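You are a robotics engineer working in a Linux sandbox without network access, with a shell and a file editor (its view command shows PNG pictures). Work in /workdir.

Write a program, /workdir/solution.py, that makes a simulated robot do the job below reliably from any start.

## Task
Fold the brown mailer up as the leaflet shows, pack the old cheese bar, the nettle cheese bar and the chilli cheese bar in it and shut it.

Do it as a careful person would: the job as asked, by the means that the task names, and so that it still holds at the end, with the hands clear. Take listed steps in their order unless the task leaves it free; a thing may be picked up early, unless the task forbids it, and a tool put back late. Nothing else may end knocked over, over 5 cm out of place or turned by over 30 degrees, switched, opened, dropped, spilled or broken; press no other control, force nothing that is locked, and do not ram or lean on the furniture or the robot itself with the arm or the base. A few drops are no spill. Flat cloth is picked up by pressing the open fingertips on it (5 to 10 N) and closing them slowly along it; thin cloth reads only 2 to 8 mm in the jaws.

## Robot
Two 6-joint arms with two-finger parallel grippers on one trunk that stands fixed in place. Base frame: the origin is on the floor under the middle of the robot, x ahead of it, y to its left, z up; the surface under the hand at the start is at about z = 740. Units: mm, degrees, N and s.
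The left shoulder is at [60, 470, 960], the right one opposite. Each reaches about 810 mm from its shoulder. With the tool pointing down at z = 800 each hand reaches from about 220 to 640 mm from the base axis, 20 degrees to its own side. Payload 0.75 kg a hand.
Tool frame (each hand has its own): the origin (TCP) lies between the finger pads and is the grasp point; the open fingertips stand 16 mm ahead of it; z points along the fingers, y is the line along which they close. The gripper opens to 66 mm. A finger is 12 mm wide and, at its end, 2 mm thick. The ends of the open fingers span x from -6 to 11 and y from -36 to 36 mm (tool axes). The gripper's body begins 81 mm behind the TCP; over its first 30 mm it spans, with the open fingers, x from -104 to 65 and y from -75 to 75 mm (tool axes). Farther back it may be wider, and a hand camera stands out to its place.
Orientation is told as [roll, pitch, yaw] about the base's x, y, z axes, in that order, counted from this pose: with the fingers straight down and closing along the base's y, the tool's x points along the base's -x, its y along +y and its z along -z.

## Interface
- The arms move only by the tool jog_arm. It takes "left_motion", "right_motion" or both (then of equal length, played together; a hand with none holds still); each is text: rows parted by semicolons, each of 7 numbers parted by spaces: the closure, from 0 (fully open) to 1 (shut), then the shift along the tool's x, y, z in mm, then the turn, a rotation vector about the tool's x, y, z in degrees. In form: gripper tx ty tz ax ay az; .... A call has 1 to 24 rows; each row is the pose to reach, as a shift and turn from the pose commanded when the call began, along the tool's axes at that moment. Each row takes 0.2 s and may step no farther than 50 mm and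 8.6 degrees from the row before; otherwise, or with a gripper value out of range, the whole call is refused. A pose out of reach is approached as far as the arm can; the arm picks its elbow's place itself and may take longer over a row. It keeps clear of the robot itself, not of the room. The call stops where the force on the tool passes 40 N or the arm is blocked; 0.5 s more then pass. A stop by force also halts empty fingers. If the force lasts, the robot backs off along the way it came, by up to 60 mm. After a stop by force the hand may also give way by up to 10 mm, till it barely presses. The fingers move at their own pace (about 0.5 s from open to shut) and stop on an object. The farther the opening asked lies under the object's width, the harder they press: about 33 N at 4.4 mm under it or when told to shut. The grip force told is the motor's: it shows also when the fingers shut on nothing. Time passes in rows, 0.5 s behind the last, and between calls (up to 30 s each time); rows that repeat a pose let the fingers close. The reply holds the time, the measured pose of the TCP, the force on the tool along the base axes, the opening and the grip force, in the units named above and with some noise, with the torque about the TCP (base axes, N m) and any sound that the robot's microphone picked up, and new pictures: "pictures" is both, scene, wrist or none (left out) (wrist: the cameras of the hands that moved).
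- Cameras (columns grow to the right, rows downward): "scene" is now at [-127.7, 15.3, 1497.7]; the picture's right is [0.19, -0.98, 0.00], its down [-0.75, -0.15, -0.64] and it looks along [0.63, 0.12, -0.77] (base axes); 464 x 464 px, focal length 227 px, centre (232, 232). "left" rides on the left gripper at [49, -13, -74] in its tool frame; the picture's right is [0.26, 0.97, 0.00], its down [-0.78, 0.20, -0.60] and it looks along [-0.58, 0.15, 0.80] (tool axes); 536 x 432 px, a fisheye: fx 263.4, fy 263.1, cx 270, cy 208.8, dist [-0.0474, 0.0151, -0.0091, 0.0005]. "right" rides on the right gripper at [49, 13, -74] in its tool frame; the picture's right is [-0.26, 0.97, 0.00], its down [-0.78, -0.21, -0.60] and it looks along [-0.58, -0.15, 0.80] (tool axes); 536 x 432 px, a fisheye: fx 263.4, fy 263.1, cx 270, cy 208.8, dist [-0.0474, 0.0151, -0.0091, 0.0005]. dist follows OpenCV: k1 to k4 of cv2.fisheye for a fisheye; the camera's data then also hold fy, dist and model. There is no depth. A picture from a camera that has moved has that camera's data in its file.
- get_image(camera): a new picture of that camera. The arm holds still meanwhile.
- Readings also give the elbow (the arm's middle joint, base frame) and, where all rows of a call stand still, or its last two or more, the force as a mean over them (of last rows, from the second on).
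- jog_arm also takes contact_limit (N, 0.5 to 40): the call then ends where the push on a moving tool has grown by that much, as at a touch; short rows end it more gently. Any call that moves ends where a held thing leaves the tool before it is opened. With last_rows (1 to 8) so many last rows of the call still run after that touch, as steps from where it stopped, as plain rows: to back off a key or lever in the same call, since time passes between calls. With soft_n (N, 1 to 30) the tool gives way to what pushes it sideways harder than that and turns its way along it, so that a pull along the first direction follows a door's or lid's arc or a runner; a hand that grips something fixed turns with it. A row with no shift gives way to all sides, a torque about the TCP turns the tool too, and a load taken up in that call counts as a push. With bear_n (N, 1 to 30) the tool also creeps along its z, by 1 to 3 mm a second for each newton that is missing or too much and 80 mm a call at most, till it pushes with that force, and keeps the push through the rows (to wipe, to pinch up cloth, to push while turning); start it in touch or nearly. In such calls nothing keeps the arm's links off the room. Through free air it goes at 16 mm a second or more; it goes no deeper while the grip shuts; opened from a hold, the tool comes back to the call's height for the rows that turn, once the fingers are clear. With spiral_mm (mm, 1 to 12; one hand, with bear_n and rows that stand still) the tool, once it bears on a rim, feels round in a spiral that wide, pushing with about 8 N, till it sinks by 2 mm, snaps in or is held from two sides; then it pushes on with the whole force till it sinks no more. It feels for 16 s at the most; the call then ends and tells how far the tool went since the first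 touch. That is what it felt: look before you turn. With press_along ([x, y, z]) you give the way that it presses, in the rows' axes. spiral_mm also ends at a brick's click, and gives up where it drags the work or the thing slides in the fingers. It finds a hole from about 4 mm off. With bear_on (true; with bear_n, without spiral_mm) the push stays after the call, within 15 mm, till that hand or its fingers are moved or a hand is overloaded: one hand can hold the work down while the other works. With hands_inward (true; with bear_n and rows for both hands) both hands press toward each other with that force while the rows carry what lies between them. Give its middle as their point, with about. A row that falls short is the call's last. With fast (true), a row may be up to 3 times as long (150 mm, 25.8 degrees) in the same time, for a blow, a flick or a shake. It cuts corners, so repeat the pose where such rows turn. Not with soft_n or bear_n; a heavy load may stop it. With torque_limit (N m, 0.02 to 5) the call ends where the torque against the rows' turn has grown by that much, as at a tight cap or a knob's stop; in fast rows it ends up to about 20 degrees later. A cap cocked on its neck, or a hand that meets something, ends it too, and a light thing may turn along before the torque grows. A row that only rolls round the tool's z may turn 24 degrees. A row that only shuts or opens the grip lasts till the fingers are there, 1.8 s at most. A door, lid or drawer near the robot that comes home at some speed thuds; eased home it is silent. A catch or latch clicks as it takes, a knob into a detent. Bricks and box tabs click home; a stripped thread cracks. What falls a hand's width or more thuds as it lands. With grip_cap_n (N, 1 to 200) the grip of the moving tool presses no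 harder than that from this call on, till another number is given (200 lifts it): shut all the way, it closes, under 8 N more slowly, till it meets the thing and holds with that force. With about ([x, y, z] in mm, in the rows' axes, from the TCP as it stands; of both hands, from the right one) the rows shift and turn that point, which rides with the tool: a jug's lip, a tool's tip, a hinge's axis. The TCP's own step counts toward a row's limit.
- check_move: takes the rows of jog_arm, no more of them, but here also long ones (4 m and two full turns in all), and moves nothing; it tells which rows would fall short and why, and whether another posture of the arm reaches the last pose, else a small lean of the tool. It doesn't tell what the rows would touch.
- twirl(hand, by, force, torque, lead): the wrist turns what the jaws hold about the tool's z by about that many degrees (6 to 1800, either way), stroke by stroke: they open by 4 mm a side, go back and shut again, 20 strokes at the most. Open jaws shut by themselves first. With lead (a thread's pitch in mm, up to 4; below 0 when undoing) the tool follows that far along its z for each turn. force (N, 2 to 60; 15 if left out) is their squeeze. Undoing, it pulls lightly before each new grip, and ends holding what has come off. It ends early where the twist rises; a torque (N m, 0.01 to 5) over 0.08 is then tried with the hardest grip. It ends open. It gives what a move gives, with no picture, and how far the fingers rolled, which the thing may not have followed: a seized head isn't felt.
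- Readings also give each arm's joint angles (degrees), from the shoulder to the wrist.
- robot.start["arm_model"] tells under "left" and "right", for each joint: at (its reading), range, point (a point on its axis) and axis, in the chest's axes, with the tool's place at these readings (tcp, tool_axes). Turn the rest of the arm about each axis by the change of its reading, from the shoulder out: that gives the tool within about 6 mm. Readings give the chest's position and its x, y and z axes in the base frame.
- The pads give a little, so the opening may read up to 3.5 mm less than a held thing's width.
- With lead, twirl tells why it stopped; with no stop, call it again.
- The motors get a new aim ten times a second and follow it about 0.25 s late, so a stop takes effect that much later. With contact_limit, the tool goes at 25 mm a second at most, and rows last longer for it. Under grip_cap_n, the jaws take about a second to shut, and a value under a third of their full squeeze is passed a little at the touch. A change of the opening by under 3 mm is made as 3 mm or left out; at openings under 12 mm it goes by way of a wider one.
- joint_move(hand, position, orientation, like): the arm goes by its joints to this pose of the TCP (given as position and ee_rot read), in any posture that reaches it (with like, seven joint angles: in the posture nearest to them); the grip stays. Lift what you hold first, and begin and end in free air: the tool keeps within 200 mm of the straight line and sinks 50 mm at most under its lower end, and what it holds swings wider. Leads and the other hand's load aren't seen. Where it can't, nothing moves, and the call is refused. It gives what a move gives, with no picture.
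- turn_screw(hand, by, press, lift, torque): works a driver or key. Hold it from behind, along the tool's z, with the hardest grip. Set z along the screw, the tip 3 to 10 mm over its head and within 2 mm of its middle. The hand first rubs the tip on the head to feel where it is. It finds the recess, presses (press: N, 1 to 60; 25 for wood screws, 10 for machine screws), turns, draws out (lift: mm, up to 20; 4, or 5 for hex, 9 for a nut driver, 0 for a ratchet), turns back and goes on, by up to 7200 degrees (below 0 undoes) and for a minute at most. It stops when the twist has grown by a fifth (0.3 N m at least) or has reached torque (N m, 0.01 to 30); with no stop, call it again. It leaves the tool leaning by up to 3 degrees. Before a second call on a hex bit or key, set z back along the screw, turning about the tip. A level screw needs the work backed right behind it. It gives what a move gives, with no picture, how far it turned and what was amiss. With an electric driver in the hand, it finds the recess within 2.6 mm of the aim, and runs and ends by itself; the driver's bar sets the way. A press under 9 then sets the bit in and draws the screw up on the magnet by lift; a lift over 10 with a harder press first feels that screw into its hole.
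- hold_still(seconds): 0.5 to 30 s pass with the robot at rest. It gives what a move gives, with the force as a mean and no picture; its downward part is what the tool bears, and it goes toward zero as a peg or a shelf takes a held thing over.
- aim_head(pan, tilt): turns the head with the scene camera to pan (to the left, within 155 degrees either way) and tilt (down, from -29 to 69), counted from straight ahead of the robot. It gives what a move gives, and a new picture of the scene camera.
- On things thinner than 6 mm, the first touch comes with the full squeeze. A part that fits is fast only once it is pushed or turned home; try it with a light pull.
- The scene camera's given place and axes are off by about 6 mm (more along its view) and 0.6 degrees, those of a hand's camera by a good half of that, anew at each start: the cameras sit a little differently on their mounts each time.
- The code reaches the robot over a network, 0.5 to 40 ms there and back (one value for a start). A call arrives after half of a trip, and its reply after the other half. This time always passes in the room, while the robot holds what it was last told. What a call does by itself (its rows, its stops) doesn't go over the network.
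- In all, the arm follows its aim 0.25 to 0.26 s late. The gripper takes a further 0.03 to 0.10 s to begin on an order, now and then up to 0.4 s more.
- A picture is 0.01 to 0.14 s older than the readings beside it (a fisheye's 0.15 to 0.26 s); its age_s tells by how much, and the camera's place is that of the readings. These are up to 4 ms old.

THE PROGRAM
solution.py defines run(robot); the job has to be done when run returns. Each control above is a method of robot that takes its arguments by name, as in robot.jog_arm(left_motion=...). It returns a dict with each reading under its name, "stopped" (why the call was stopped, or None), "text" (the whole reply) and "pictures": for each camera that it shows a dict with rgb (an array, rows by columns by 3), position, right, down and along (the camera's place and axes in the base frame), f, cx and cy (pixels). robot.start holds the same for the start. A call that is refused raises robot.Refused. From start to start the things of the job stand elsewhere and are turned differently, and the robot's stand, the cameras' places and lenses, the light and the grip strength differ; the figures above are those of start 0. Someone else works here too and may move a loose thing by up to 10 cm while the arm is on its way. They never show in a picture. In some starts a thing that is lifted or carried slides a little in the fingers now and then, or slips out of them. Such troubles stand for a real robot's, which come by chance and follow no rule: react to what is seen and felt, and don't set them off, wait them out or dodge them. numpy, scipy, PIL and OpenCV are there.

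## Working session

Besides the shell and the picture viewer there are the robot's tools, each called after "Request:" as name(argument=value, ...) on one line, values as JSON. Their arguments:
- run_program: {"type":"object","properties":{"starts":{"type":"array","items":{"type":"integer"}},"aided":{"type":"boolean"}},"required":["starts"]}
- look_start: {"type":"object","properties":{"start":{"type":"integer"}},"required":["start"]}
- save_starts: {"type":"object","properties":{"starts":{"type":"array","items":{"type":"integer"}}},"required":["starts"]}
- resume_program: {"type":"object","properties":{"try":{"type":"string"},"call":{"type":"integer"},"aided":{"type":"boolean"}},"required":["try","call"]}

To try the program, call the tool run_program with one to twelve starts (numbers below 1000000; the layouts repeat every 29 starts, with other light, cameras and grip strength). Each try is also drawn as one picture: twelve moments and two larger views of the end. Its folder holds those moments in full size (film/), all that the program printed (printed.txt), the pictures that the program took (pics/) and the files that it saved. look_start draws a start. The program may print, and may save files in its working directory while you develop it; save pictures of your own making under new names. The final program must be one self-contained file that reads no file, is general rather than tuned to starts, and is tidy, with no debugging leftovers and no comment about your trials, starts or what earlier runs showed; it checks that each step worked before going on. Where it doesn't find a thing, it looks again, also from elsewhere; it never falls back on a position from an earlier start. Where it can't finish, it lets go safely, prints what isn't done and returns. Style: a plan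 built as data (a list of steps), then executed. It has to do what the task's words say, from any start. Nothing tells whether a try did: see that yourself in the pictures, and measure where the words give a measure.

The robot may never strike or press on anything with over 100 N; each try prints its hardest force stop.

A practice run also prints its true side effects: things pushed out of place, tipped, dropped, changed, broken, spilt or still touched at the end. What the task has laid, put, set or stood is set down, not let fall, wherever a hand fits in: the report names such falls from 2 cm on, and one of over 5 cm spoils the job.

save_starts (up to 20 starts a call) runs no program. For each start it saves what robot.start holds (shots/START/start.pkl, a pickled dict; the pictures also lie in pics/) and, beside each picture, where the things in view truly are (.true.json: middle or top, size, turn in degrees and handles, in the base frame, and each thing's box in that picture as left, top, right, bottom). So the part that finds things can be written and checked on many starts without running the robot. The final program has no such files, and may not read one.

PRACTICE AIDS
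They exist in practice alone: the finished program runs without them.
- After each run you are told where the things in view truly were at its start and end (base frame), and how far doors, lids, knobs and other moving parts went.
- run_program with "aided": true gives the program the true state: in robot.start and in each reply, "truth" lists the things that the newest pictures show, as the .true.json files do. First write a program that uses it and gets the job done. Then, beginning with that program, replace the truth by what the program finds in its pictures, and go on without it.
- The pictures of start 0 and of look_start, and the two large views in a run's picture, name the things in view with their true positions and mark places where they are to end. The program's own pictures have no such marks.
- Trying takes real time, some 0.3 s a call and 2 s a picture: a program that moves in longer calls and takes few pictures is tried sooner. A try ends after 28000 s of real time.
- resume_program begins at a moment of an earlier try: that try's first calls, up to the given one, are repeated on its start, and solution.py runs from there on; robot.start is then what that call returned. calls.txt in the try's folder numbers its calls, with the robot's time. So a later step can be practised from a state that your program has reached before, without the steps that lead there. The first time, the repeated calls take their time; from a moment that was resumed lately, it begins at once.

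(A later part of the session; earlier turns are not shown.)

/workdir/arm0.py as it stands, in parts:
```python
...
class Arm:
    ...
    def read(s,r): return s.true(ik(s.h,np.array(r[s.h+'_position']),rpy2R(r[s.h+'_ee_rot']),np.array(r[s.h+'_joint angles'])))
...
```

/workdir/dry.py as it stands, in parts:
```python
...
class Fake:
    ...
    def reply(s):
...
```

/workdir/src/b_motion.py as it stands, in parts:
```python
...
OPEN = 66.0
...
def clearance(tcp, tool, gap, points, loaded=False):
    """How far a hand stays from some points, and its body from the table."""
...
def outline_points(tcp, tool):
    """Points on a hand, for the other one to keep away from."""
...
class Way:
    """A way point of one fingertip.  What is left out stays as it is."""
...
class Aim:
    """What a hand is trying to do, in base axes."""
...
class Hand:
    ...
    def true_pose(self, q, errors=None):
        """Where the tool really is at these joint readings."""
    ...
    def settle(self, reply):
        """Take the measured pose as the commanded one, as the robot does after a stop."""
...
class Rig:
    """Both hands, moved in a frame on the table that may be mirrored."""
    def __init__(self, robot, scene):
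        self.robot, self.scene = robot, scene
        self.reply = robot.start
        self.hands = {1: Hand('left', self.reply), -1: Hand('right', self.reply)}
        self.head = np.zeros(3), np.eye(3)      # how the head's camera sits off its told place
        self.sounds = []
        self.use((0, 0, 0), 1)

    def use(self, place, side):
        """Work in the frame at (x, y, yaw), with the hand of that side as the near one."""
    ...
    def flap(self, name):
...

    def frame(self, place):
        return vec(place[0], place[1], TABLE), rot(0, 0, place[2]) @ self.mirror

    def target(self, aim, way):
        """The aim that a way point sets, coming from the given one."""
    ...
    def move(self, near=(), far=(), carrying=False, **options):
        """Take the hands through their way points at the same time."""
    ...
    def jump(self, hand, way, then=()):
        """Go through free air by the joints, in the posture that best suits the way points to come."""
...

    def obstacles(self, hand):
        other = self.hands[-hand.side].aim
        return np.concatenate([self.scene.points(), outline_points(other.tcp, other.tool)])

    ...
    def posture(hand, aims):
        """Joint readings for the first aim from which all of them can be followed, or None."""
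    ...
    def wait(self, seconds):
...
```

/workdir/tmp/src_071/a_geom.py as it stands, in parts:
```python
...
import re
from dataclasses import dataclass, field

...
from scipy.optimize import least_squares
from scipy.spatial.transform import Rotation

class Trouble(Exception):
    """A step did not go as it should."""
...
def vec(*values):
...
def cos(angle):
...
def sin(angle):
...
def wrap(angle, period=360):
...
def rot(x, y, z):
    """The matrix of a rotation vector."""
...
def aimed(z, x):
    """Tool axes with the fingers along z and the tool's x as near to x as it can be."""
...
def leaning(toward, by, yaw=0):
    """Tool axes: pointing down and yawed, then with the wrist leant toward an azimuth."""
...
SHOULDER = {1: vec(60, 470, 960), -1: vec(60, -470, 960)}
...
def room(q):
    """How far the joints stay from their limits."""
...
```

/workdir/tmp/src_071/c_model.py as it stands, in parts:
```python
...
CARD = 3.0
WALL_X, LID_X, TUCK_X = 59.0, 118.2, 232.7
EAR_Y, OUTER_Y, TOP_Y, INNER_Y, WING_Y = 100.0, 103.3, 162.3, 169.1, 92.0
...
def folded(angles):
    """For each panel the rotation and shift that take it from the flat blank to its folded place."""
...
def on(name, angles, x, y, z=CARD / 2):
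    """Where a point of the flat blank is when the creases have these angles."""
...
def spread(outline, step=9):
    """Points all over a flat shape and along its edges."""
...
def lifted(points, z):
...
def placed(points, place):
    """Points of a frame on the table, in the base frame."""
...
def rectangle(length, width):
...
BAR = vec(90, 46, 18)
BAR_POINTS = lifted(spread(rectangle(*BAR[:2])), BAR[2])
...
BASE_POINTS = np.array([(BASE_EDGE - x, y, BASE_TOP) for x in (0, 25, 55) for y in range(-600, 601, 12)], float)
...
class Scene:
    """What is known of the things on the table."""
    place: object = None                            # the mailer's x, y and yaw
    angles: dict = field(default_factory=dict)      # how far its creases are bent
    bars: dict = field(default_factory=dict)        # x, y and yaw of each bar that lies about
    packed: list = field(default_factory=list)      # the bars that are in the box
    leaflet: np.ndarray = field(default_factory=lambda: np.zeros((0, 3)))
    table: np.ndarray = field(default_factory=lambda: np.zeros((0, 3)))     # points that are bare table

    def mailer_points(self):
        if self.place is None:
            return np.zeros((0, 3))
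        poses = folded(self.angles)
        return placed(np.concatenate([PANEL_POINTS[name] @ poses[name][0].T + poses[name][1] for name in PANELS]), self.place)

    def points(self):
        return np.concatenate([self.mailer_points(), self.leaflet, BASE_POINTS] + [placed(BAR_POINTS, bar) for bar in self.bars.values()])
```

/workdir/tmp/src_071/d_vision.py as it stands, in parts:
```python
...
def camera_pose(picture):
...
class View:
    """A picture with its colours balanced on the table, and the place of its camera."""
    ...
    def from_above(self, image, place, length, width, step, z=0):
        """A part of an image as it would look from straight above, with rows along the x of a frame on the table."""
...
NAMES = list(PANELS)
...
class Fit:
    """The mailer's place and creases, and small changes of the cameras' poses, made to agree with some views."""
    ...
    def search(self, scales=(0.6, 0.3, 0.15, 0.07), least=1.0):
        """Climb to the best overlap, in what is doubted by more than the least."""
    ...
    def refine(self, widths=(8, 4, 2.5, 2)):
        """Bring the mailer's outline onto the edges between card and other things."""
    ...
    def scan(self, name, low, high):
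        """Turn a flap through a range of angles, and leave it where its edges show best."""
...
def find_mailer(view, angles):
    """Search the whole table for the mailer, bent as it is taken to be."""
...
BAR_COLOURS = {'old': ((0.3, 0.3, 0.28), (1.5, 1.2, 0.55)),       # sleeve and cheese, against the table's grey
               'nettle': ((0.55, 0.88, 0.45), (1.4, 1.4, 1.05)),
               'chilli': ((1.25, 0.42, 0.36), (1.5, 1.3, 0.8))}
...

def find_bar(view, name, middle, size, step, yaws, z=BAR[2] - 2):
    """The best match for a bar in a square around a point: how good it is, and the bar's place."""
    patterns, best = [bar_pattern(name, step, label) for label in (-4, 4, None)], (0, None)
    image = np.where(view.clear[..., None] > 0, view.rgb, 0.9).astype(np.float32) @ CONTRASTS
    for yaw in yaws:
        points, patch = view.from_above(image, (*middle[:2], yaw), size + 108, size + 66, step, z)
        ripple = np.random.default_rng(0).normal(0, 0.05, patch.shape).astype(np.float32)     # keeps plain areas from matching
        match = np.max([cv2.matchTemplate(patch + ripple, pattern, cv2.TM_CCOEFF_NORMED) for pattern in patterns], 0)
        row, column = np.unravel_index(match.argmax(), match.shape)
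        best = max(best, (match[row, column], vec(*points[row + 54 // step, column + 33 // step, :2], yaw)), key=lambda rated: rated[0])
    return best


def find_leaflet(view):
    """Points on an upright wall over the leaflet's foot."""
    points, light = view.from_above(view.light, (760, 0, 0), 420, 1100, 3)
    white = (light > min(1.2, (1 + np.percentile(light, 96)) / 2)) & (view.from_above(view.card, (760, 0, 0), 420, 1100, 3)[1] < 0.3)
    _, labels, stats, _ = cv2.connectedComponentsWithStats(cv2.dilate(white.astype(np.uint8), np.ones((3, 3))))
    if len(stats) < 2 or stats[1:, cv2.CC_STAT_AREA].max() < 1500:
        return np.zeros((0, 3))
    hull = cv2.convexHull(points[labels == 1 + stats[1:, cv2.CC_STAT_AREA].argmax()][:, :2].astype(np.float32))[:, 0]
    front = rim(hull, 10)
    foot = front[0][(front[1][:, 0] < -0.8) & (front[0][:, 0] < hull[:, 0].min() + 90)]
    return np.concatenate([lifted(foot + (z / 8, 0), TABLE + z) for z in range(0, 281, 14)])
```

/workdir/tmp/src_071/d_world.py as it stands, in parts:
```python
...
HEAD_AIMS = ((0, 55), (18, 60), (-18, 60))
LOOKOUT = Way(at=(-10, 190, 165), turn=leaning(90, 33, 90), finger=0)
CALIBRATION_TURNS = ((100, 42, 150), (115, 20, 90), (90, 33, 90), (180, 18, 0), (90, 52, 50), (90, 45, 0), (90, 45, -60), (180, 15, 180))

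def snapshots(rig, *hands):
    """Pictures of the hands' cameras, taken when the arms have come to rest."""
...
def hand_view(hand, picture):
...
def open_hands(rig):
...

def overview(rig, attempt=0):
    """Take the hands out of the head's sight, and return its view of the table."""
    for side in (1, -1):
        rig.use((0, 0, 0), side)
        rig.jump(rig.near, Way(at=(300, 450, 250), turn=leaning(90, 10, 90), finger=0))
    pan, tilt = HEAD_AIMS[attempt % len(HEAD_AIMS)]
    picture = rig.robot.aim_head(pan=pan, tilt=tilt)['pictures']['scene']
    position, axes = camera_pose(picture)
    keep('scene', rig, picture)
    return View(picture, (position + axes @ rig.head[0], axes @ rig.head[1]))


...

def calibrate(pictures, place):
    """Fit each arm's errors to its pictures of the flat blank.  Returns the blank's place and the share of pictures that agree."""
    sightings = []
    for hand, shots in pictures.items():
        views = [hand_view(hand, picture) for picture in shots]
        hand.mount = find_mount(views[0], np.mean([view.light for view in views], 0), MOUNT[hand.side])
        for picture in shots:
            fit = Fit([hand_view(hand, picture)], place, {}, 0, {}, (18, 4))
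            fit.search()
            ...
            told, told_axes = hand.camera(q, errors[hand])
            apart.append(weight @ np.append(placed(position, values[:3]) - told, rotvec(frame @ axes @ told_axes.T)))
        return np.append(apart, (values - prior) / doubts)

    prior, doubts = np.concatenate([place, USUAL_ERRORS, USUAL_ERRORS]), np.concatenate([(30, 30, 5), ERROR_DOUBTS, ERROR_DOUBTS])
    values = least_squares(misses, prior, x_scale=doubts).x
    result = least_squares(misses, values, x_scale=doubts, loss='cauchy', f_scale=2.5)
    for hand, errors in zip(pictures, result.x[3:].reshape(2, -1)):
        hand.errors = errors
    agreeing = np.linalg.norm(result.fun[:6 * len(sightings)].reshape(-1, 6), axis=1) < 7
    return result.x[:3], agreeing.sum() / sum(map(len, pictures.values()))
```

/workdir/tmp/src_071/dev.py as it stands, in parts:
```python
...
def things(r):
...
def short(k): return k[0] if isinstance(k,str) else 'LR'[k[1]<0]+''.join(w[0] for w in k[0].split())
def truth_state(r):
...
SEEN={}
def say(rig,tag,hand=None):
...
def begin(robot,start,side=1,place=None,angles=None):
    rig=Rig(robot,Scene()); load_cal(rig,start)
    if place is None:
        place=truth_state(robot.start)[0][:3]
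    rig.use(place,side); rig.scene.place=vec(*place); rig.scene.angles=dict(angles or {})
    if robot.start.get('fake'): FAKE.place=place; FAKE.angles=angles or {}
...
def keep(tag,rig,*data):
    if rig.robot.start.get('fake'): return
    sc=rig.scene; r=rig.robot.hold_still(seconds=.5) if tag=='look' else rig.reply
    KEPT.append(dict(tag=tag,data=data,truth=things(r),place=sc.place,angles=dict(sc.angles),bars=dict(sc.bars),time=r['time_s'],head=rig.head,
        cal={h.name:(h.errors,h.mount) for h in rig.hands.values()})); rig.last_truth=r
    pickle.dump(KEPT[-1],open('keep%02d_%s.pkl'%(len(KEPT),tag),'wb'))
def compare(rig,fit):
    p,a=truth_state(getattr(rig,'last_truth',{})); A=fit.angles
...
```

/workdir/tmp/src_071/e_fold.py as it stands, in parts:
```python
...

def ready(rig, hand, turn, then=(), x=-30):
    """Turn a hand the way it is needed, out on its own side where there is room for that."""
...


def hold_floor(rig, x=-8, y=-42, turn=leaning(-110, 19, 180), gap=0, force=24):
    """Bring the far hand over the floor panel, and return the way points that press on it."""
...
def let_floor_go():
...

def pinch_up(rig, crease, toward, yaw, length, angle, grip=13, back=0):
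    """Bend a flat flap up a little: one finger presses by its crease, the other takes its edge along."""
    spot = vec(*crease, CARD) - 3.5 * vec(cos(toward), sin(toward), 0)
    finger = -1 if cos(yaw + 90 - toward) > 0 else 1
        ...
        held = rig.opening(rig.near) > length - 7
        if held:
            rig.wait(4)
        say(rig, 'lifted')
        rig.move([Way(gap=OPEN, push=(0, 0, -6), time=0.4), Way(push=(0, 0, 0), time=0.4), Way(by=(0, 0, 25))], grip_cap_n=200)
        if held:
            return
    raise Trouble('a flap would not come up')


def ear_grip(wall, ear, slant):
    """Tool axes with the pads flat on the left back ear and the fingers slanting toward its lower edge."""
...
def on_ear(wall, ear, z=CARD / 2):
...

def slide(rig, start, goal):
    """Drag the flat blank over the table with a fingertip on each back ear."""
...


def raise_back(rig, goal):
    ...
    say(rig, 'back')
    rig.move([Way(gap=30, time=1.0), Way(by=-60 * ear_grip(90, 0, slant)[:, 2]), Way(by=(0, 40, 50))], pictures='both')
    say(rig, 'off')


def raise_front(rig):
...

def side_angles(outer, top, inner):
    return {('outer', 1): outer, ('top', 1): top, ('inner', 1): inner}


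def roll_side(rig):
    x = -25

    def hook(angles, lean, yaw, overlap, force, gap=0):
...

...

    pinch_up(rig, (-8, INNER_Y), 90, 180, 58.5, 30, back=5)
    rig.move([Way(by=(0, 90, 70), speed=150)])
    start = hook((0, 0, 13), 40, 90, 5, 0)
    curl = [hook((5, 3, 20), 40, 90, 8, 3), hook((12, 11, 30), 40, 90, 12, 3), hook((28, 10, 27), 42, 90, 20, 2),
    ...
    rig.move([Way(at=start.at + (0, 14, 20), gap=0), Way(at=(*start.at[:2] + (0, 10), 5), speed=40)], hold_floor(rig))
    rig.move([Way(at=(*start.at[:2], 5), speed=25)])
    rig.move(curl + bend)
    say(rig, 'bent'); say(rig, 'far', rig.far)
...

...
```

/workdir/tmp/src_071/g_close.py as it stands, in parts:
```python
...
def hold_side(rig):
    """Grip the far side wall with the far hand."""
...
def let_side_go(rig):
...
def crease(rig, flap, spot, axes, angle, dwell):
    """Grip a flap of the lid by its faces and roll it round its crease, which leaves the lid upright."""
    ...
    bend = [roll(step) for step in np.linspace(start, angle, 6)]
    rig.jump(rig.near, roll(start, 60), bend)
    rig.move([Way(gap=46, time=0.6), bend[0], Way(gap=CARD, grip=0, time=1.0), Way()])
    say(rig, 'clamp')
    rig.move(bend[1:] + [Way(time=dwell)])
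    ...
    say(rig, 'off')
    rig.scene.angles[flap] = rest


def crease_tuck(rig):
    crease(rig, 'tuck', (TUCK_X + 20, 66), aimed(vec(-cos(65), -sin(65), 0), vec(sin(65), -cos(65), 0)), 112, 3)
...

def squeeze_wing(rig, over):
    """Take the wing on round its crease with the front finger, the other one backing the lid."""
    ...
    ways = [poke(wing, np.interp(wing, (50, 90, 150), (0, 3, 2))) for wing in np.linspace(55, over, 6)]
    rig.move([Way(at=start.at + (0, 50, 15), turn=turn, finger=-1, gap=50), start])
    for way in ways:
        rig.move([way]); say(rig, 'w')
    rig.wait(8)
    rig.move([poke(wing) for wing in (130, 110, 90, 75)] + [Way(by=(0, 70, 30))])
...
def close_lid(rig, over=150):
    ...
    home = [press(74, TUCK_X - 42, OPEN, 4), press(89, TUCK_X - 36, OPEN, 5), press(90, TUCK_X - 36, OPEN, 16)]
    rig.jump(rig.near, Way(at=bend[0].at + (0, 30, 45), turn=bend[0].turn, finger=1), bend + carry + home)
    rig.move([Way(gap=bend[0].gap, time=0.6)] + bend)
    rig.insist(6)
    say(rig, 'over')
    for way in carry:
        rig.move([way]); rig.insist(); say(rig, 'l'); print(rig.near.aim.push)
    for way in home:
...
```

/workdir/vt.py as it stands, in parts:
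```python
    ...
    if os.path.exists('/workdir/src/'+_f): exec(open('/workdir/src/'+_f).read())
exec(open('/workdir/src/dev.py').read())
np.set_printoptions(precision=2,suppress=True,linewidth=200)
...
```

```bash
cd /workdir && python3 - <<'E'
p='src/b_motion.py'; s=open(p).read()
s=s.replace('''    def frame(self, place):
''','''    def expect(self, angles):
        """Note the angles that the next motion should leave some creases at."""
        for name, angle in angles.items():
            self.scene.before.setdefault(self.flap(name), self.scene.angles.get(self.flap(name), 0))
            self.scene.angles[self.flap(name)] = angle

    def frame(self, place):
''')
s=s.replace('''    def obstacles(self, hand):
        other = self.hands[-hand.side].aim
        return np.concatenate([self.scene.points(), outline_points(other.tcp, other.tool)])''','''    def obstacles(self, hand, but=None):
        other = self.hands[-hand.side].aim
        return np.concatenate([self.scene.points(but), outline_points(other.tcp, other.tool)])''')
s=s.replace("""        self.sounds = []
""","""        self.learnt = False                     # whether the arms' errors are known
        self.sounds = []
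""")
open(p,'w').write(s)
p='src/c_model.py'; s=open(p).read()
s=s.replace('''    bars: dict = field''','''    before: dict = field(default_factory=dict)      # the earlier angles of those not seen since they were worked on
    bars: dict = field''')
s=s.replace('''    def points(self):
        return np.concatenate([self.mailer_points(), self.leaflet, BASE_POINTS] + [placed(BAR_POINTS, bar) for bar in self.bars.values()])''','''    def points(self, but=None):
        bars = [placed(BAR_POINTS, bar) for name, bar in self.bars.items() if name != but]
        return np.concatenate([self.mailer_points(), self.leaflet, BASE_POINTS] + bars)''')
open(p,'w').write(s)

p='src/d_vision.py'; s=open(p).read()
s=s.replace('''def find_bar(view, name, middle, size, step, yaws, z=BAR[2] - 2):''','''def match_bar(view, name, middle, size, step, yaws, z):''')
s=s.replace('''def find_leaflet(view):''','''def find_bar(view, name, middle, size, base=0):
    """Look for a bar coarsely and then finely.  It lies as high as the base over the table."""
    z = base + BAR[2] - 2
    place = match_bar(view, name, middle, size, 3, range(0, 180, 15), z)[1]
    if place is None:
        return 0, None
    return match_bar(view, name, place, 16, 2, place[2] + np.arange(-10, 10.1, 2), z)


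def find_leaflet(view):''')
open(p,'w').write(s)

p='src/d_world.py'; s=open(p).read()
a=s.index('def overview'); b=s.index('def calibrate')
s=s[:a]+'''def park(rig, side):
    rig.use((0, 0, 0), side)
    rig.jump(rig.near, PARKED)


def head_picture(rig, attempt):
    """Take the hands out of the head's sight, and return its picture of the table."""
    for side in (1, -1):
        park(rig, side)
    pan, tilt = HEAD_AIMS[attempt % len(HEAD_AIMS)]
    picture = rig.robot.aim_head(pan=pan, tilt=tilt)['pictures']['scene']
    keep('scene', rig, picture)
    return picture


def head_view(rig, picture):
    position, axes = camera_pose(picture)
    return View(picture, (position + axes @ rig.head[0], axes @ rig.head[1]))


def survey(rig):
    """Find the leaflet, the bare table and the bars that lie about; look elsewhere for those not seen at first."""
    scene, views = rig.scene, []
    scene.bars = {}
    for attempt in range(len(HEAD_AIMS)):
        views.append(head_view(rig, head_picture(rig, attempt)))
        for name in BAR_COLOURS:
            if name not in scene.packed and name not in scene.bars:
                match, place = find_bar(views[-1], name, (450, 0), 1150)
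                print('   ', name, '%.2f' % match, place)
                if match > 0.55:
                    scene.bars[name] = place
        if len(scene.bars) + len(scene.packed) == len(BAR_COLOURS):
            break
    if abs(scene.angles.get('back', 0)) < 20:
        scene.leaflet = find_leaflet(views[0])
    bare = (np.abs(views[0].tint) < 0.035) & (np.abs(views[0].light - 0.95) < 0.25) & (views[0].clear > 0)
    points, bare = views[0].from_above(bare.astype(np.float32), (450, 0, 0), 500, 1300, 6)
    scene.table = points[cv2.erode(bare, np.ones((3, 3))) > 0.9]
    return views[0]


def side_views(rig):
    """Views of the mailer from its left and its right."""
    place = rig.scene.place
    for side in (1, -1):
        rig.use((max(place[0], 310), place[1], np.clip(place[2], -8, 8)), side)
        rig.jump(rig.near, LOOKOUT)
    open_hands(rig)
    pictures = snapshots(rig, *rig.hands.values())
    keep('look', rig, pictures)
    return [hand_view(hand, picture) for hand, picture in zip(rig.hands.values(), pictures)]


def look(rig):
    """See where the mailer is now and how far its creases are bent, and work in its frame from here on."""
    scene, side = rig.scene, rig.side
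    for attempt in range(len(HEAD_AIMS)):
        views = side_views(rig)
        fit = compare(rig, track(views, scene))
        if fit.match > 0.6 and fit.seen > 80:
            scene.place, scene.angles, scene.before = fit.place, fit.angles, {}
            rig.use(scene.place, side)
            return views
        scene.place = find_mailer(head_view(rig, head_picture(rig, attempt)), scene.angles)
    raise Trouble('the mailer cannot be made out')


def track(views, scene):
    """Fit the mailer to some views, trying its last-worked creases both as they were and as they should be."""
    doubts = {name: 4 if abs(scene.angles.get(name, 0)) > 5 else 1 for name in NAMES[1:]}
    doubts.update({name: 20 for name in scene.before})
    guesses = [{**scene.angles, **{name: angle + share * (scene.angles[name] - angle) for name, angle in scene.before.items()}}
               for share in ((1, 0.5, 0) if scene.before else (1,))]
    fit = max((Fit(views, scene.place, guess, 15, doubts, (0.7, 0.2)) for guess in guesses), key=lambda fit: fit.search(least=5))
    fit.refine()
    for name in scene.before:
        if name[0] in ('front ear', 'back ear', 'wing'):
            fit.scan(name, -20, 125)
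    return fit


def learn_arms(rig):
    """Take pictures of the flat blank from many sides, and learn from them where the hands and the head really are."""
    scene, pictures = rig.scene, {hand: [] for hand in rig.hands.values()}
    for side, hand in rig.hands.items():
        points = rig.obstacles(hand)
        for (toward, lean, yaw) in CALIBRATION_TURNS:
            turn = leaning(toward, lean, yaw)
            for x, y in ((90, 110 * abs(sin(yaw))), (90, 120), (40, 120), (20, 170)):
                rig.use((*placed(vec(x, side * y, 0), scene.place)[:2], 0), side)
                way = Way(at=-turn[:, 2] * (135 + lean / 3), turn=turn, finger=0)
                aim = rig.target(hand.aim, way)
                if rig.posture(hand, [aim]) is not None and rig.stretch(hand, aim) < 585 and clearance(aim.tcp, aim.tool, OPEN, points) > 35:
                    rig.jump(hand, way)
                    pictures[hand] += snapshots(rig, hand)
                    break
        park(rig, side)
    keep('cal', rig, list(pictures.values()))
    scene.place, share = calibrate(pictures, scene.place)
    print('calibrated', share, [len(p) for p in pictures.values()])
    for hand in pictures:
        hand.aim = Aim(*hand.true_pose(hand.q), gap=hand.aim.gap, grip=hand.aim.grip)
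    view = View(head_picture(rig, 0))
    fit = Fit([view], scene.place, {}, 0, {}, (8, 0.7))
    fit.search()
    fit.refine((4, 2.5, 2))
    shift, turn = fit.values[-6:].reshape(2, 3)
    print('head', fit.match, shift, turn)
    rig.learnt = share > 0.8 and fit.match > 0.7 and np.abs(shift).max() < 25 and np.abs(turn).max() < 2.2
    if rig.learnt:
        rig.head = shift @ view.axes, rot(*turn @ view.axes)


'''+s[b:]
s=s.replace("LOOKOUT = ","PARKED = Way(at=(300, 450, 250), turn=leaning(90, 10, 90), finger=0)\nLOOKOUT = ",1)
s=s.replace("        hand.errors = errors\n","        hand.errors = errors - np.eye(len(errors))[2] * PAD_MARGIN\n")
s=s.replace("CALIBRATION_TURNS = ","PAD_MARGIN = 2      # the fingertips are taken to be this much lower than they look\nCALIBRATION_TURNS = ",1)
open(p,'w').write(s)

p='src/e_fold.py'; s=open(p).read()
s=s.replace('''def pinch_up(rig, crease, toward, yaw, length, angle, grip=13, back=0):''','''def pinch_up(rig, flap, crease, toward, yaw, length, angle, grip=13, back=0):''')
s=s.replace('''    spot = vec(*crease, CARD) - 3.5''','''    if rig.angles[flap] > 9:
        return
    spot = vec(*crease, CARD) - 3.5''')
s=s.replace('''        if held:
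            return
    raise Trouble('a flap would not come up')''','''        if held:
            break
    rig.expect({flap: angle / 2})
    rig.move([Way(by=(0, 40, 70), speed=150)])
    look(rig)
    if rig.angles[flap] < 8:
        raise Trouble('a flap would not come up')''')
a=s.index('def slide'); b=s.index('def side_angles')
s=s[:a]+'''def slide_route(start, goal):
    """The places that the blank passes through; it is drawn away from the leaflet before it is turned."""
    corner = vec(min(start[0], goal[0]), *start[1:])
    steps = 2 + int(abs(goal[2] - start[2]) / 12)
    return [start] + [corner] * bool(start[0] - corner[0] > 15) + list(np.linspace(corner, goal, steps)[1:])


def slide(rig, goal):
    """Drag the flat blank over the table with a fingertip on each back ear."""
    route, ways = slide_route(rig.scene.place, goal), {}
    for hand, sign in ((rig.near, 1), (rig.far, -1)):
        spot, turn = vec(85, sign * 120, CARD), leaning(sign * 115, 25, sign * 30)
        ways[sign] = [Way(at=spot + (0, 0, 8), gap=0, time=0.8), Way(at=spot, time=0.4), Way(push=(0, 0, -13), time=0.4)]
        for here, there in zip(route, route[1:]):
            (origin, axes), (new_origin, new_axes) = rig.frame(here), rig.frame(there)
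            shift = axes.T @ (new_origin + new_axes @ spot - origin) - spot
            ways[sign] += [Way(push=8 * shift / max(np.linalg.norm(shift), 10) + (0, 0, -13), place=here, time=0.4),
                           Way(at=spot, turn=turn, place=there, time=0.6 + np.abs(there - here).max() / 40)]
        ways[sign] += [Way(time=0.4), Way(push=(0, 0, 0), time=0.6), Way(by=(0, sign * 30, 70), gap=OPEN, place=goal, time=0.6)]
        rig.jump(hand, Way(at=spot + (0, sign * 20, 70), turn=turn, finger=0), ways[sign])
    rig.move(ways[1], ways[-1])
    rig.scene.place = goal
    say(rig, 'slid')


def raise_back(rig):
    """Grip the back ear and swing the back wall up with it; once the lid is off the table, move the blank farther out."""
    def roll(wall, ear, press, **more):
        return Way(at=on_ear(wall, ear), turn=ear_grip(wall, ear, slant), finger=0, push=(0, 0, -press), **more)

    slant, goal, holding = 40, BENCH * (1, rig.side, 1), leaning(-90, 30, 90)
    clamp = [Way(gap=CARD, grip=0, time=1.2), Way()]
    over = [roll(100, -5, 0), roll(120, -7, 2), roll(135, -13, 4), roll(147, -21, 6)]
    if rig.angles['back'] < 25:
        pinch_up(rig, ('back ear', 1), (87, EAR_Y), 90, 0, 55, 34, grip=8)
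        up = [roll(25, 36, 0), roll(50, 12, 2), roll(72, -12, 3), roll(76, -5, 2)]
        grip = [Way(at=(96, 168, 12)), Way(at=(96, 162, 4), speed=40), Way(at=(94, 114, 4), speed=50),
                Way(at=on_ear(0, 48, -0.5), turn=ear_grip(0, 48, slant))]
        start = Way(at=(96, 175, 60), turn=ear_grip(0, 40, 0), finger=1)
    else:
        up = [roll(76, -5, 2)]
        grip = [Way(gap=46, time=0.6), Way(), roll(rig.angles['back'], rig.angles['back ear', 1], 0)]
        start = Way(at=grip[-1].at - 60 * grip[-1].turn[:, 2], turn=grip[-1].turn, finger=0)
    rig.jump(rig.near, start, grip + up + [roll(147, -21, 0, place=goal)])
    rig.move(grip[:2], hold_floor(rig, -20, 0, holding, 36))
    rig.expect({'back': 84, ('back ear', 1): 5})
    rig.move(grip[2:] + clamp)
    say(rig, 'clamped')
    if not 0.5 < rig.opening(rig.near) < 8:
        raise Trouble('the fingers missed the ear')
    rig.move(up)
    say(rig, 'up')
    shift = rig.axes.T @ vec(*goal[:2] - rig.origin[:2], 0)
    rig.move([Way(time=0.6), roll(76, -5, 2, place=goal, time=2.4), Way(time=0.6)],
             [Way(push=9 * shift / max(np.linalg.norm(shift), 15) + (0, 0, -11), time=0.6),
              Way(at=(-20, 0, CARD), turn=holding, place=goal, time=2.4), Way(push=(0, 0, -10), time=0.6)])
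    rig.scene.place = goal
    rig.use(goal, rig.side)
    say(rig, 'moved')
    rig.move(far=let_floor_go())
    rig.move(over)
    rig.wait(9)
    say(rig, 'dwell')
    rig.move([roll(130, -10, 0), roll(110, 0, 0), roll(93, 5, 0)])
    rig.move([Way(gap=30, time=1.0), Way(by=-60 * ear_grip(90, 0, slant)[:, 2]), Way(by=(0, 40, 50))])
    say(rig, 'off')


def raise_front(rig):
    """Hook a finger under the front wall and sweep it up, well past upright since it springs back."""
    def hook(wall, force=0, off=0):
        turn = rot(-min(25, wall / 3), 0, 0) @ leaning(180, 12, 90)
        edge = on('front', {'front': wall}, -119, 35, -off) + 10 * turn[:, 2]
        face = on('front', {'front': wall}, -WALL_X - 49, 35, -off)
        return Way(at=edge if wall < 75 else face, turn=turn, finger=1, gap=np.interp(wall, (75, 120), (OPEN, 45)),
                   push=force * vec(sin(wall), 0, cos(wall)) + (np.interp(wall, (12, 20, 45, 70), (0, 5, 5, 0)), 0, 0), speed=40)

    pinch_up(rig, 'front', (-WALL_X, 35), 180, 90, 60, 27)
    angle = rig.angles['front']
    start = hook(angle)
    under = start.at + (0, 0, 0) if angle > 25 else vec(start.at[0], 35, 2.5)
    sweep = [hook(wall, wall / 24) for wall in (20, 30, 45, 60, 74, 90, 105, 120, 135, 146) if wall > angle + 3]
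    rig.jump(rig.near, Way(at=under + (-12, 0, 55), turn=start.turn, finger=1), sweep)
    rig.move([Way(at=under + (-12, 0, 25)), Way(at=under + (-9, 0, 0), speed=40)], hold_floor(rig, 28, -36, leaning(-149, 22, 180), 0))
    rig.expect({'front': 85})
    rig.move([Way(at=under, speed=25)] + sweep)
    say(rig, 'over')
    rig.wait(9)
    rig.move([hook(wall, (wall - 85) / 12) for wall in (130, 115, 100, 85)] + [hook(85, 0, 10)])
    rig.move([Way(by=(-10, 20, 60)), Way(by=(0, 120, 30), speed=150)], let_floor_go())
    say(rig, 'off')


EAR_POKES = {'back': ((98, 114), (48, 51), (91, 120), (26, 26), (43, 43)),
             'front': ((86, 70), (33, 31), (76, 76), (28, 28), (39, 39))}


def fold_ear(rig, wall, over):
    """Push an ear round with the shut fingers."""
    def poke(angle, force=0):
        toward, lean, yaw, out, along = (np.interp(angle, (30, 150), pair) for pair in EAR_POKES[wall])
        angles = {**rig.angles, ear: angle}
        spot = on(ear, angles, (WALL_X + out) * (1 if wall == 'back' else -1), EAR_Y + along, -3)
        return Way(at=spot, turn=leaning(toward, lean, yaw), finger=0, gap=0, speed=60, push=force * folded(angles)[ear][0][:, 2])

    ear = wall + ' ear', 1
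    start = poke(min(rig.angles[ear], 70) - 24)
    sweep = [poke(angle, angle / 70) for angle in np.linspace(0, over, 9) if angle > min(rig.angles[ear], 70) - 10]
    ready(rig, rig.near, start.turn, sweep, x=start.at[0])
    rig.expect({ear: 86})
    rig.move([Way(at=start.at + (0, 40, 30), gap=0, speed=150), start] + sweep)
    say(rig, 'over')
    rig.wait(8)
    rig.move([poke(angle) for angle in (130, 110, 90, 72)] + [Way(by=(0, 80, 75), speed=120)])
    say(rig, 'off')


def fold_ears(rig):
    rig.move(far=hold_floor(rig))
    for wall, over in (('back', 146), ('front', 142)):
        if rig.angles[wall + ' ear', 1] < 72:
            fold_ear(rig, wall, over)
    rig.move(far=let_floor_go())


def stand_walls(rig):
    """Push the front and back walls upright from outside, since folding the ears leaves them leaning."""
    front = [Way(at=(-92, 135, 75), finger=0, gap=0, speed=150), Way(at=(-92, 78, 47), speed=120), Way(at=(-70, 78, 47), speed=50),
             Way(time=0.6), Way(at=(-82, 78, 47), speed=20), Way(at=(-90, 140, 85), speed=150)]
    back = [Way(at=(-20, 190, 100), speed=150), Way(at=(115, 170, 90), turn=leaning(85, 50, 90), speed=150),
            Way(at=(115, 114, 80), speed=120), Way(at=(57, 114, 84), speed=50), Way(time=0.6), Way(at=(85, 114, 82), speed=25),
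            Way(at=(85, 190, 110), speed=150)]
    ready(rig, rig.near, leaning(85, 46, 90), front + back)
    rig.move(far=hold_floor(rig))
    rig.expect({'front': 85, 'back': 85})
    rig.move(front)
    say(rig, 'front')
    rig.move(back)
    say(rig, 'back')
    rig.move(far=let_floor_go())


'''+s[b:]
s=s.replace('''    pinch_up(rig, (-8, INNER_Y), 90, 180, 58.5, 30, back=5)
    rig.move([Way(by=(0, 90, 70), speed=150)])
''','''    pinch_up(rig, ('inner', 1), (-8, INNER_Y), 90, 180, 58.5, 30, back=5)
''')
s=s.replace('''    rig.move([Way(at=(*start.at[:2], 5), speed=25)])
''','''    rig.expect(side_angles(90, 88, 92))
    rig.move([Way(at=(*start.at[:2], 5), speed=25)])
''')
s=s.replace("def roll_side(rig):\n","def roll_side(rig):\n    \"\"\"Stand a side's outer wall up, and roll its inner wall over the ears and down.\"\"\"\n")
s=s.replace("def ready(","BENCH = vec(380, 10, 0)     # where the box is made up\n\n\ndef ready(",1)
open(p,'w').write(s)

p='src/dev.py'; s=open(p).read()
s=s[:s.index('def compare')]+'''OVERRIDE=True
def compare(rig,fit):
    p,a=truth_state(getattr(rig,'last_truth',{})); A=fit.angles; d=''
    if p:
        off=SEEN.setdefault('off',fit.place-p[:3]); d=' d%.1f,%.1f,%.1f'%tuple(fit.place-p[:3]-off)
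    print('%.0f LOOK %.0f,%.0f,%.0f%s m%.2f/%d'%(rig.reply['time_s'],*fit.place,d,fit.match,fit.seen),' '.join('%s=%.0f'%(short(k),A[k])+('(%.0f)'%a[k] if k in a and abs(A[k]-a[k])>2.5 else '' if k in a else '?') for k in A if k in rig.scene.before or k in a and abs(A[k]-a[k])>3.5))
    if p and OVERRIDE:
        if np.abs(fit.place-p[:3]-off).max()>4: fit.values[:3]=p[:3]+off; print('   OVERRIDE place')
        for k,v in a.items():
            if k in A and abs(A[k]-v)>6: fit.values[3+NAMES.index(k)]=v
        fit.match=1; fit.seen=999
    return fit
'''
s=s.replace("angles=dict(sc.angles),","angles=dict(sc.angles),before=dict(sc.before),packed=list(sc.packed),leaflet=sc.leaflet,")
open(p,'w').write(s)
E
cat > src/f_pack.py <<'E'


# ---------------------------------------------------------------- the bars

BAR_GRIP = 5        # N; soft food keeps a dent from about 7 N on
GRIP_HEIGHT = 6     # of the fingertips over what the bar lies on
HOVER = 75
SLOTS = {'old': -58, 'nettle': 58, 'chilli': 0}
PACKING_TURNS = ((180, 16), (180, 22), (180, 28), (0, 28))      # yaws and leans of the hand that keep it off the open lid
ANY_TURNS = tuple(itertools.product((0, 180), (4, 16, 28, 34, 40, 46)))


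@dataclass
class Grasp:
    hand: Hand
    place: np.ndarray       # the frame of the bar, with the wrist leaning toward its -x
    yaw: float
    lean: float

    def way(self, x=0, y=0, z=0, **more):
        """The way point at which the bar is held at a point of the frame in use."""
        at = vec(x + 7 * np.tan(np.radians(self.lean)), y, z + GRIP_HEIGHT)
        return Way(at=at, turn=leaning(180, self.lean, self.yaw), finger=0, **more)


def rate_grasp(rig, grasp, points):
    """How well a grasp suits the arm and keeps clear of the points; 0 if it cannot be made."""
    hand = grasp.hand
    rig.use(grasp.place, hand.side)
    aims = [rig.target(hand.aim, grasp.way(z=z, gap=OPEN)) for z in (HOVER, 35, 0)]
    stretch = max(rig.stretch(hand, aim) for aim in aims)
    q = rig.posture(hand, aims) if stretch < 594 else None
    if q is None or abs(q[5]) < 14:
        return 0
    free = min(clearance(aim.tcp, aim.tool, OPEN, points) for aim in aims)
    return (free > 1) * (200 + 2 * min(free, 15) - 0.3 * grasp.lean - 0.3 * max(stretch - 540, 0) + min(room(q), 15) - 10 * (q[5] < 0))


def plan_grasp(rig, name, turns):
    """The best way to take a bar, or None."""
    best, points = (0, None), rig.scene.points(but=name)
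    for hand, end, skew, turn in itertools.product(rig.hands.values(), (0, 180), (0, -10, 10, -20, 20), turns):
        grasp = Grasp(hand, rig.scene.bars[name] + (0, 0, end + skew), *turn)
        best = max(best, (rate_grasp(rig, grasp, points) - 1.5 * abs(skew), grasp), key=lambda rated: rated[0])
    return best[1]


def approach(rig, name, turns):
    """Hover over a bar and look at it, till it is seen to lie where the hand is about to take it."""
    for _ in range(4):
        grasp = plan_grasp(rig, name, turns)
        if grasp is None:
            raise Trouble(f'there is no way to take the {name} bar')
        hand, expected = grasp.hand, rig.scene.bars[name]
        park(rig, -hand.side)
        rig.use(grasp.place, hand.side)
        rig.jump(hand, grasp.way(z=HOVER), [grasp.way()])
        open_hands(rig)
        picture, = snapshots(rig, hand)
        keep('bar', rig, picture, name, hand.name)
        match, place = find_bar(hand_view(hand, picture), name, expected, 240)
        print('   ', name, hand.name, grasp.yaw, grasp.lean, '%.2f' % match, place, bar_error(rig, name, place))
        if match < 0.5:
            raise Trouble(f'the {name} bar is not where it was')
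        change = vec(*(place - expected)[:2], wrap(place[2] - expected[2], 180))
        rig.scene.bars[name], grasp.place = place, grasp.place + change
        if np.abs(change).max() < 20 and rate_grasp(rig, grasp, rig.scene.points(but=name)):
            return grasp
    raise Trouble(f'the {name} bar does not stay in place')


def take(rig, name, turns):
    """Grip a bar across its width and lift it."""
    grasp = approach(rig, name, turns)
    rig.use(grasp.place, grasp.hand.side)
    rig.move([grasp.way(z=28), grasp.way(speed=40)])
    rig.move([Way(gap=BAR[1], grip=0, time=0.6), Way(time=1.4)], grip_cap_n=BAR_GRIP)
    say(rig, 'grip')
    if abs(rig.opening(grasp.hand) - BAR[1]) > 5:
        raise Trouble(f'the fingers missed the {name} bar')
    grasp.hand.loaded = True
    del rig.scene.bars[name]
    rig.move([Way(by=(0, 0, 15), speed=40), Way(by=(0, 0, 35))], carrying=True)
    return grasp


def set_down(rig, grasp, x, y, z, gap):
    rig.move([grasp.way(x, y, z + 12), grasp.way(x, y, z - 1, speed=20), Way(time=0.4)], carrying=True)
    say(rig, 'down')
    if abs(rig.opening(grasp.hand) - BAR[1]) > 5:
        raise Trouble('a bar has slipped from the fingers')
    grasp.hand.loaded = False
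    rig.move([Way(gap=gap, time=0.6), Way(time=0.4), Way(by=(0, 0, 24), speed=50)], grip_cap_n=200)


def free_spot(rig, grasp, busy):
    """A place on the bare table for the held bar, away from the busy points and from other things."""
    side, best = grasp.hand.side, (0, None)
    taken, table = cKDTree(np.concatenate([rig.scene.points(), busy])[:, :2]), cKDTree(rig.scene.table[:, :2])
    for x, y in itertools.product(range(300, 580, 25), range(220, 520, 20)):
        place = vec(x, side * y, side * np.degrees(np.arctan2(y - SHOULDER[1][1], x)))
        points = placed(BAR_POINTS, place)[:, :2]
        if taken.query(points)[0].min() > 28 and table.query(points)[0].max() < 8:
            rating = rate_grasp(rig, replace(grasp, place=place), rig.scene.points())
            best = max(best, (rating - 0.1 * np.linalg.norm(place[:2] - grasp.place[:2]) - 0.15 * abs(x - 420), place), key=lambda rated: rated[0])
    return best[1]


def move_bar(rig, name, busy=np.zeros((0, 3))):
    """Lay a bar where it is out of the way and easy to take."""
    grasp = take(rig, name, ANY_TURNS)
    spot = free_spot(rig, grasp, busy)
    place = grasp.place if spot is None else spot
    rig.use(place, grasp.hand.side)
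    rig.jump(grasp.hand, grasp.way(z=50), [grasp.way()])
    set_down(rig, grasp, 0, 0, 0, OPEN)
    rig.scene.bars[name] = place
    rig.move([Way(by=(0, 0, 45))])
    print('   moved', name, place)


def pack(rig, name):
    """Set a bar down on the floor of the box, and push it on if its slot is near a wall."""
    survey(rig)
    if name not in rig.scene.bars:
        raise Trouble(f'the {name} bar is not in sight')
    if plan_grasp(rig, name, PACKING_TURNS) is None:
        move_bar(rig, name)
    grasp = take(rig, name, PACKING_TURNS)
    rig.use(rig.scene.place, grasp.hand.side)
    slot = SLOTS[name] * rig.side
    y = np.clip(slot, -34, 34)
    rig.jump(grasp.hand, grasp.way(-6, 190, 80), [grasp.way(4, y, 80), grasp.way(4, y, CARD)])
    rig.move([grasp.way(4, y, 80, speed=120)], carrying=True)
    set_down(rig, grasp, 4, y, CARD, BAR[1] + 8)
    x, _, z = grasp.way(4, y, CARD).at
    if slot != y:
        way = np.sign(slot)
        rig.move([Way(at=(x, y - way * 40, z + 24), gap=0, time=0.8), Way(by=(0, 0, -22)),
                  Way(at=(x, slot - way * (BAR[1] / 2 + 7), z + 2), speed=30), Way(time=0.4), Way(by=(0, -way * 6, 20))])
    rig.move([Way(at=(x - 15, 0, 100)), Way(at=(x - 25, 200, 120), speed=150)])
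    say(rig, 'off')


def is_packed(rig, name):
    """Whether a bar is seen lying in the box."""
    scene = rig.scene
    slot = placed(vec(0, SLOTS[name], 0), scene.place)
    match, place = max((find_bar(view, name, slot, 60, CARD) for view in look(rig)), key=lambda rated: rated[0])
    print('   in box', name, '%.2f' % match, place, bar_error(rig, name, place))
    if match > 0.45:
        scene.packed.append(name)
    return match > 0.45
E
python3 - <<'E'
p='/workdir/src/a_geom.py'; s=open(p).read()
s=s.replace("from dataclasses import dataclass, field","from dataclasses import dataclass, field, replace").replace("from scipy.spatial.transform","from scipy.spatial import cKDTree\nfrom scipy.spatial.transform")
open(p,'w').write(s)
p='/workdir/src/g_close.py'; s=open(p).read()
s=s.replace("rig.scene.angles[flap] = rest\n","").replace("    say(rig, 'off')\n    \n","    say(rig, 'off')\n\n")
s=s.replace("rig.scene.angles","rig.angles")
s=s.replace("""    rig.jump(rig.near, roll(start, 60), bend)
""","""    rig.jump(rig.near, roll(start, 60), bend)
    rig.expect({flap: rest})
""")
s=s.replace("""    rig.move([Way(at=start.at + (0, 50, 15), turn=turn, finger=-1, gap=50), start])
    for way in ways:
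        rig.move([way]); say(rig, 'w')
""","""    rig.jump(rig.near, Way(at=start.at + (0, 50, 15), turn=turn, finger=-1), ways)
    rig.expect({('wing', 1): 92})
    rig.move([Way(gap=50, time=0.6), start] + ways)
    say(rig, 'over')
""")
a=s.index('def crease_tuck'); b=s.index('def squeeze_wing')
s=s[:a]+'''def bend_flaps(rig):
    """Bend the near wing in, and the tuck too if it is still straight, while the far hand holds the box."""
    hold_side(rig)
    if rig.angles['tuck'] < 45:
        crease(rig, 'tuck', (TUCK_X + 20, 66), aimed(vec(-cos(65), -sin(65), 0), vec(sin(65), -cos(65), 0)), 112, 3)
    if rig.angles['wing', 1] < 30:
        crease(rig, ('wing', 1), (175, WING_Y + 22), aimed(vec(-cos(64), -sin(64), 0), vec(-1, 0, 0)), 82, 0.4)
    if rig.angles['wing', 1] < 85:
        squeeze_wing(rig, 152)
    let_side_go(rig)


'''+s[b:]
s=s.replace("""    rig.jump(rig.near, Way(at=bend[0].at + (0, 30, 45)""","""    rig.jump(rig.far, Way(at=(0, -250, 145), finger=0))
    rig.jump(rig.near, Way(at=bend[0].at + (0, 30, 45)""")
s=s.replace("""    rig.move([Way(gap=bend[0].gap, time=0.6)] + bend)
""","""    rig.expect({'lid': 90, 'tuck': 90})
    rig.move([Way(gap=bend[0].gap, time=0.6)] + bend)
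""").replace("; print(rig.near.aim.push)","").replace(", pictures='both'","")
open(p,'w').write(s)
open('/workdir/src/dev.py','a').write('''def bar_error(rig,name,place):
    for t in things(getattr(rig,'last_truth',{})):
        if t['name']==name+' cheese bar' and place is not None: return vec(*place[:2]-t['centre'][:2]-SEEN.get('off',np.zeros(3))[:2],wrap(place[2]-t['yaw'],180))
''')
s=open('/workdir/src/dev.py').read().replace("if tag=='look' else","if tag in('look','bar') else"); open('/workdir/src/dev.py','w').write(s)
E
cat > src/h_plan.py <<'E'


# ---------------------------------------------------------------- getting ready

def find_things(rig):
    view = survey(rig)
    rig.scene.place = find_mailer(view, {})
    if Fit([view], rig.scene.place, {}, 15, {}, (0, 0)).refine((4, 2.5, 2)).match < 0.6:
        rig.scene.place = find_mailer(head_view(rig, head_picture(rig, 1)), {})
    print('found', rig.scene.place, 'leaflet', rig.scene.leaflet.min(0, initial=999), rig.scene.leaflet.max(0, initial=-999))


def all_found(rig):
    return rig.scene.place is not None and len(rig.scene.bars) == len(BAR_COLOURS)


def get_bearings(rig):
    find_things(rig)
    if not all_found(rig):
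        raise Trouble('not all things are in sight')
    learn_arms(rig)


def first_place(rig):
    """Where the flat blank has to lie for the near hand to reach its back ear."""
    return vec(np.clip(rig.scene.leaflet[:, 0].min(initial=700) - 315, 285, 300), 70 * rig.side, 8 * rig.side)


def workspace(rig):
    """Points that the blank or the fingers will pass over while the box is made up."""
    first, bench = first_place(rig), BENCH * (1, rig.side, 1)
    route = slide_route(rig.scene.place, first)
    places = [place for here, there in zip(route, route[1:]) for place in np.linspace(here, there, 5)]
    parts = [Scene(place).mailer_points() for place in places]
    parts += [Scene(place, {'back': 90}).mailer_points() for place in np.linspace(first, bench, 4)]
    parts += [placed(lifted(spread(rectangle(130, 560)), 0), bench), placed(lifted(spread(rectangle(50, 150)) + (95, 180 * rig.side), 0), first)]
    return np.concatenate(parts)


def bars_in_the_way(rig):
    busy = cKDTree(workspace(rig)[:, :2])
    return [name for name, bar in rig.scene.bars.items() if busy.query(placed(BAR_POINTS, bar)[:, :2])[0].min() < 16]


def lay_out(rig):
    """Choose the hand that raises the back wall, clear the bars out of the way and slide the blank within its reach."""
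    def effort(side):
        rig.use(rig.scene.place, side)
        return 150 * len(bars_in_the_way(rig)) + np.linalg.norm((first_place(rig) - rig.scene.place) * (1, 1, 2))

    survey(rig)
    look(rig)
    rig.lead = min((1, -1), key=effort)
    for _ in range(6):
        rig.use(rig.scene.place, rig.lead)
        names, busy = bars_in_the_way(rig), workspace(rig)
        if not names:
            return slide(rig, first_place(rig))
        move_bar(rig, max(names, key=lambda name: plan_grasp(rig, name, ANY_TURNS) is not None), busy)
        look(rig)
    raise Trouble('there is no room for the bars')


def laid_out(rig):
    rig.use(rig.scene.place, rig.lead)
    look(rig)
    return np.abs((rig.scene.place - first_place(rig)) * (1, 1, 2.5)).max() < 15


# ---------------------------------------------------------------- the plan

@dataclass
class Step:
    name: str
    action: object
    check: object       # looks whether the action has done what it should
    side: int = 0       # of the near hand; 0 leaves it to the layout
    tries: int = 3


def creases(limits):
    """A check that some creases are bent within their limits."""
    def check(rig):
        look(rig)
        return all(low <= rig.angles[name] <= high for name, (low, high) in limits.items())
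    return check


def build_plan():
    sides = {1: 'left', -1: 'right'}
    ears = {('front ear', 1): (72, 105), ('back ear', 1): (72, 105)}
    rolled = {('outer', 1): (84, 96), ('top', 1): (60, 110), ('inner', 1): (70, 120)}
    return [
        Step('find the things and learn where the hands are', get_bearings, lambda rig: rig.learnt),
        Step('lay the blank out', lay_out, laid_out, tries=4),
        Step('raise the back wall', raise_back, creases({'back': (79, 100)})),
        Step('raise the front wall', raise_front, creases({'front': (79, 100)})),
        *(Step(f'fold the {sides[side]} ears in', fold_ears, creases(ears), side) for side in (1, -1)),
        Step('stand the walls upright', stand_walls, creases({'front': (80, 95), 'back': (80, 95)}), -1),
        *(Step(f'roll the {sides[side]} side wall in', roll_side, creases(rolled), side, 1) for side in (-1, 1)),
        *(Step(f'pack the {name} cheese bar', partial(pack, name=name), partial(is_packed, name=name), tries=4) for name in SLOTS),
        *(Step(f"bend the lid's {sides[side]} wing and its tuck", bend_flaps, creases({('wing', 1): (85, 102), 'tuck': (45, 100)}), side)
          for side in (1, -1)),
        Step('shut the lid', close_lid, creases({'lid': (85, 100)}), 1, 1),
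    ]


def back_off(rig):
    """Let go of everything and take the hands away along their fingers, then up."""
    for side, hand in rig.hands.items():
        rig.use((0, 0, 0), side)
        hand.loaded = False
        opening = Way(gap=min(hand.aim.gap + 20, OPEN), push=(0, 0, 0), time=0.8)
        for ways in ([opening], [Way(by=-45 * rig.axes.T @ hand.aim.tool[:, 2], speed=50)], [Way(by=(0, 0, 45))]):
            try:
                rig.move(ways, grip_cap_n=200)
            except (Trouble, rig.robot.Refused):
                hand.settle(rig.reply)


def attempt(rig, step, work):
    """Run the action or the check of a step, and get clear if it runs into trouble."""
    rig.use((0, 0, 0) if rig.scene.place is None else rig.scene.place, step.side or rig.lead)
    try:
        return work(rig)
    except (Trouble, rig.robot.Refused) as trouble:
        print(f'{step.name}: {trouble}')
        back_off(rig)


def carry_out(rig, step):
    for _ in range(step.tries):
        mark(rig, step)
        attempt(rig, step, step.action)
        if attempt(rig, step, step.check):
            return True
    return False


def run(robot):
    rig, plan = Rig(robot, Scene()), build_plan()
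    while plan and carry_out(rig, plan[0]):
        plan.pop(0)
    for side in (1, -1):
        attempt(rig, Step('clear the hands', None, None), partial(park, side=side))
    print('not done: ' + '; '.join(step.name for step in plan) if plan else 'done')
E
python3 - <<'E'
p='/workdir/src/a_geom.py'; s=open(p).read()
s=s.replace("field, replace\n","field, replace\nfrom functools import partial\n"); open(p,'w').write(s)
p='/workdir/src/b_motion.py'; s=open(p).read()
s=s.replace("        self.sounds = []\n","        self.lead = 1                           # the side of the hand that raises the walls\n        self.sounds = []\n"); open(p,'w').write(s)
open('/workdir/src/dev.py','a').write('''def mark(rig,step):
    print('== %.0f'%rig.reply['time_s'],step.name,'lead',rig.lead,'call',getattr(rig.robot,'count',''))
    if rig.robot.start.get('fake'): return
    SEEN['n']=SEEN.get('n',0)+1
    pickle.dump(dict(step=step.name,time=rig.reply['time_s'],scene=vars(rig.scene),head=rig.head,lead=rig.lead,off=SEEN.get('off'),hands={s:(h.errors,h.mount,h.q,h.command,h.slack,vars(h.aim)) for s,h in rig.hands.items()}),open('state%02d.pkl'%SEEN['n'],'wb'))
''')
E
./b.sh; python3 -c "
exec(open('/workdir/solution.py').read()); print(len(build_plan()))"
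```

```text
15
```

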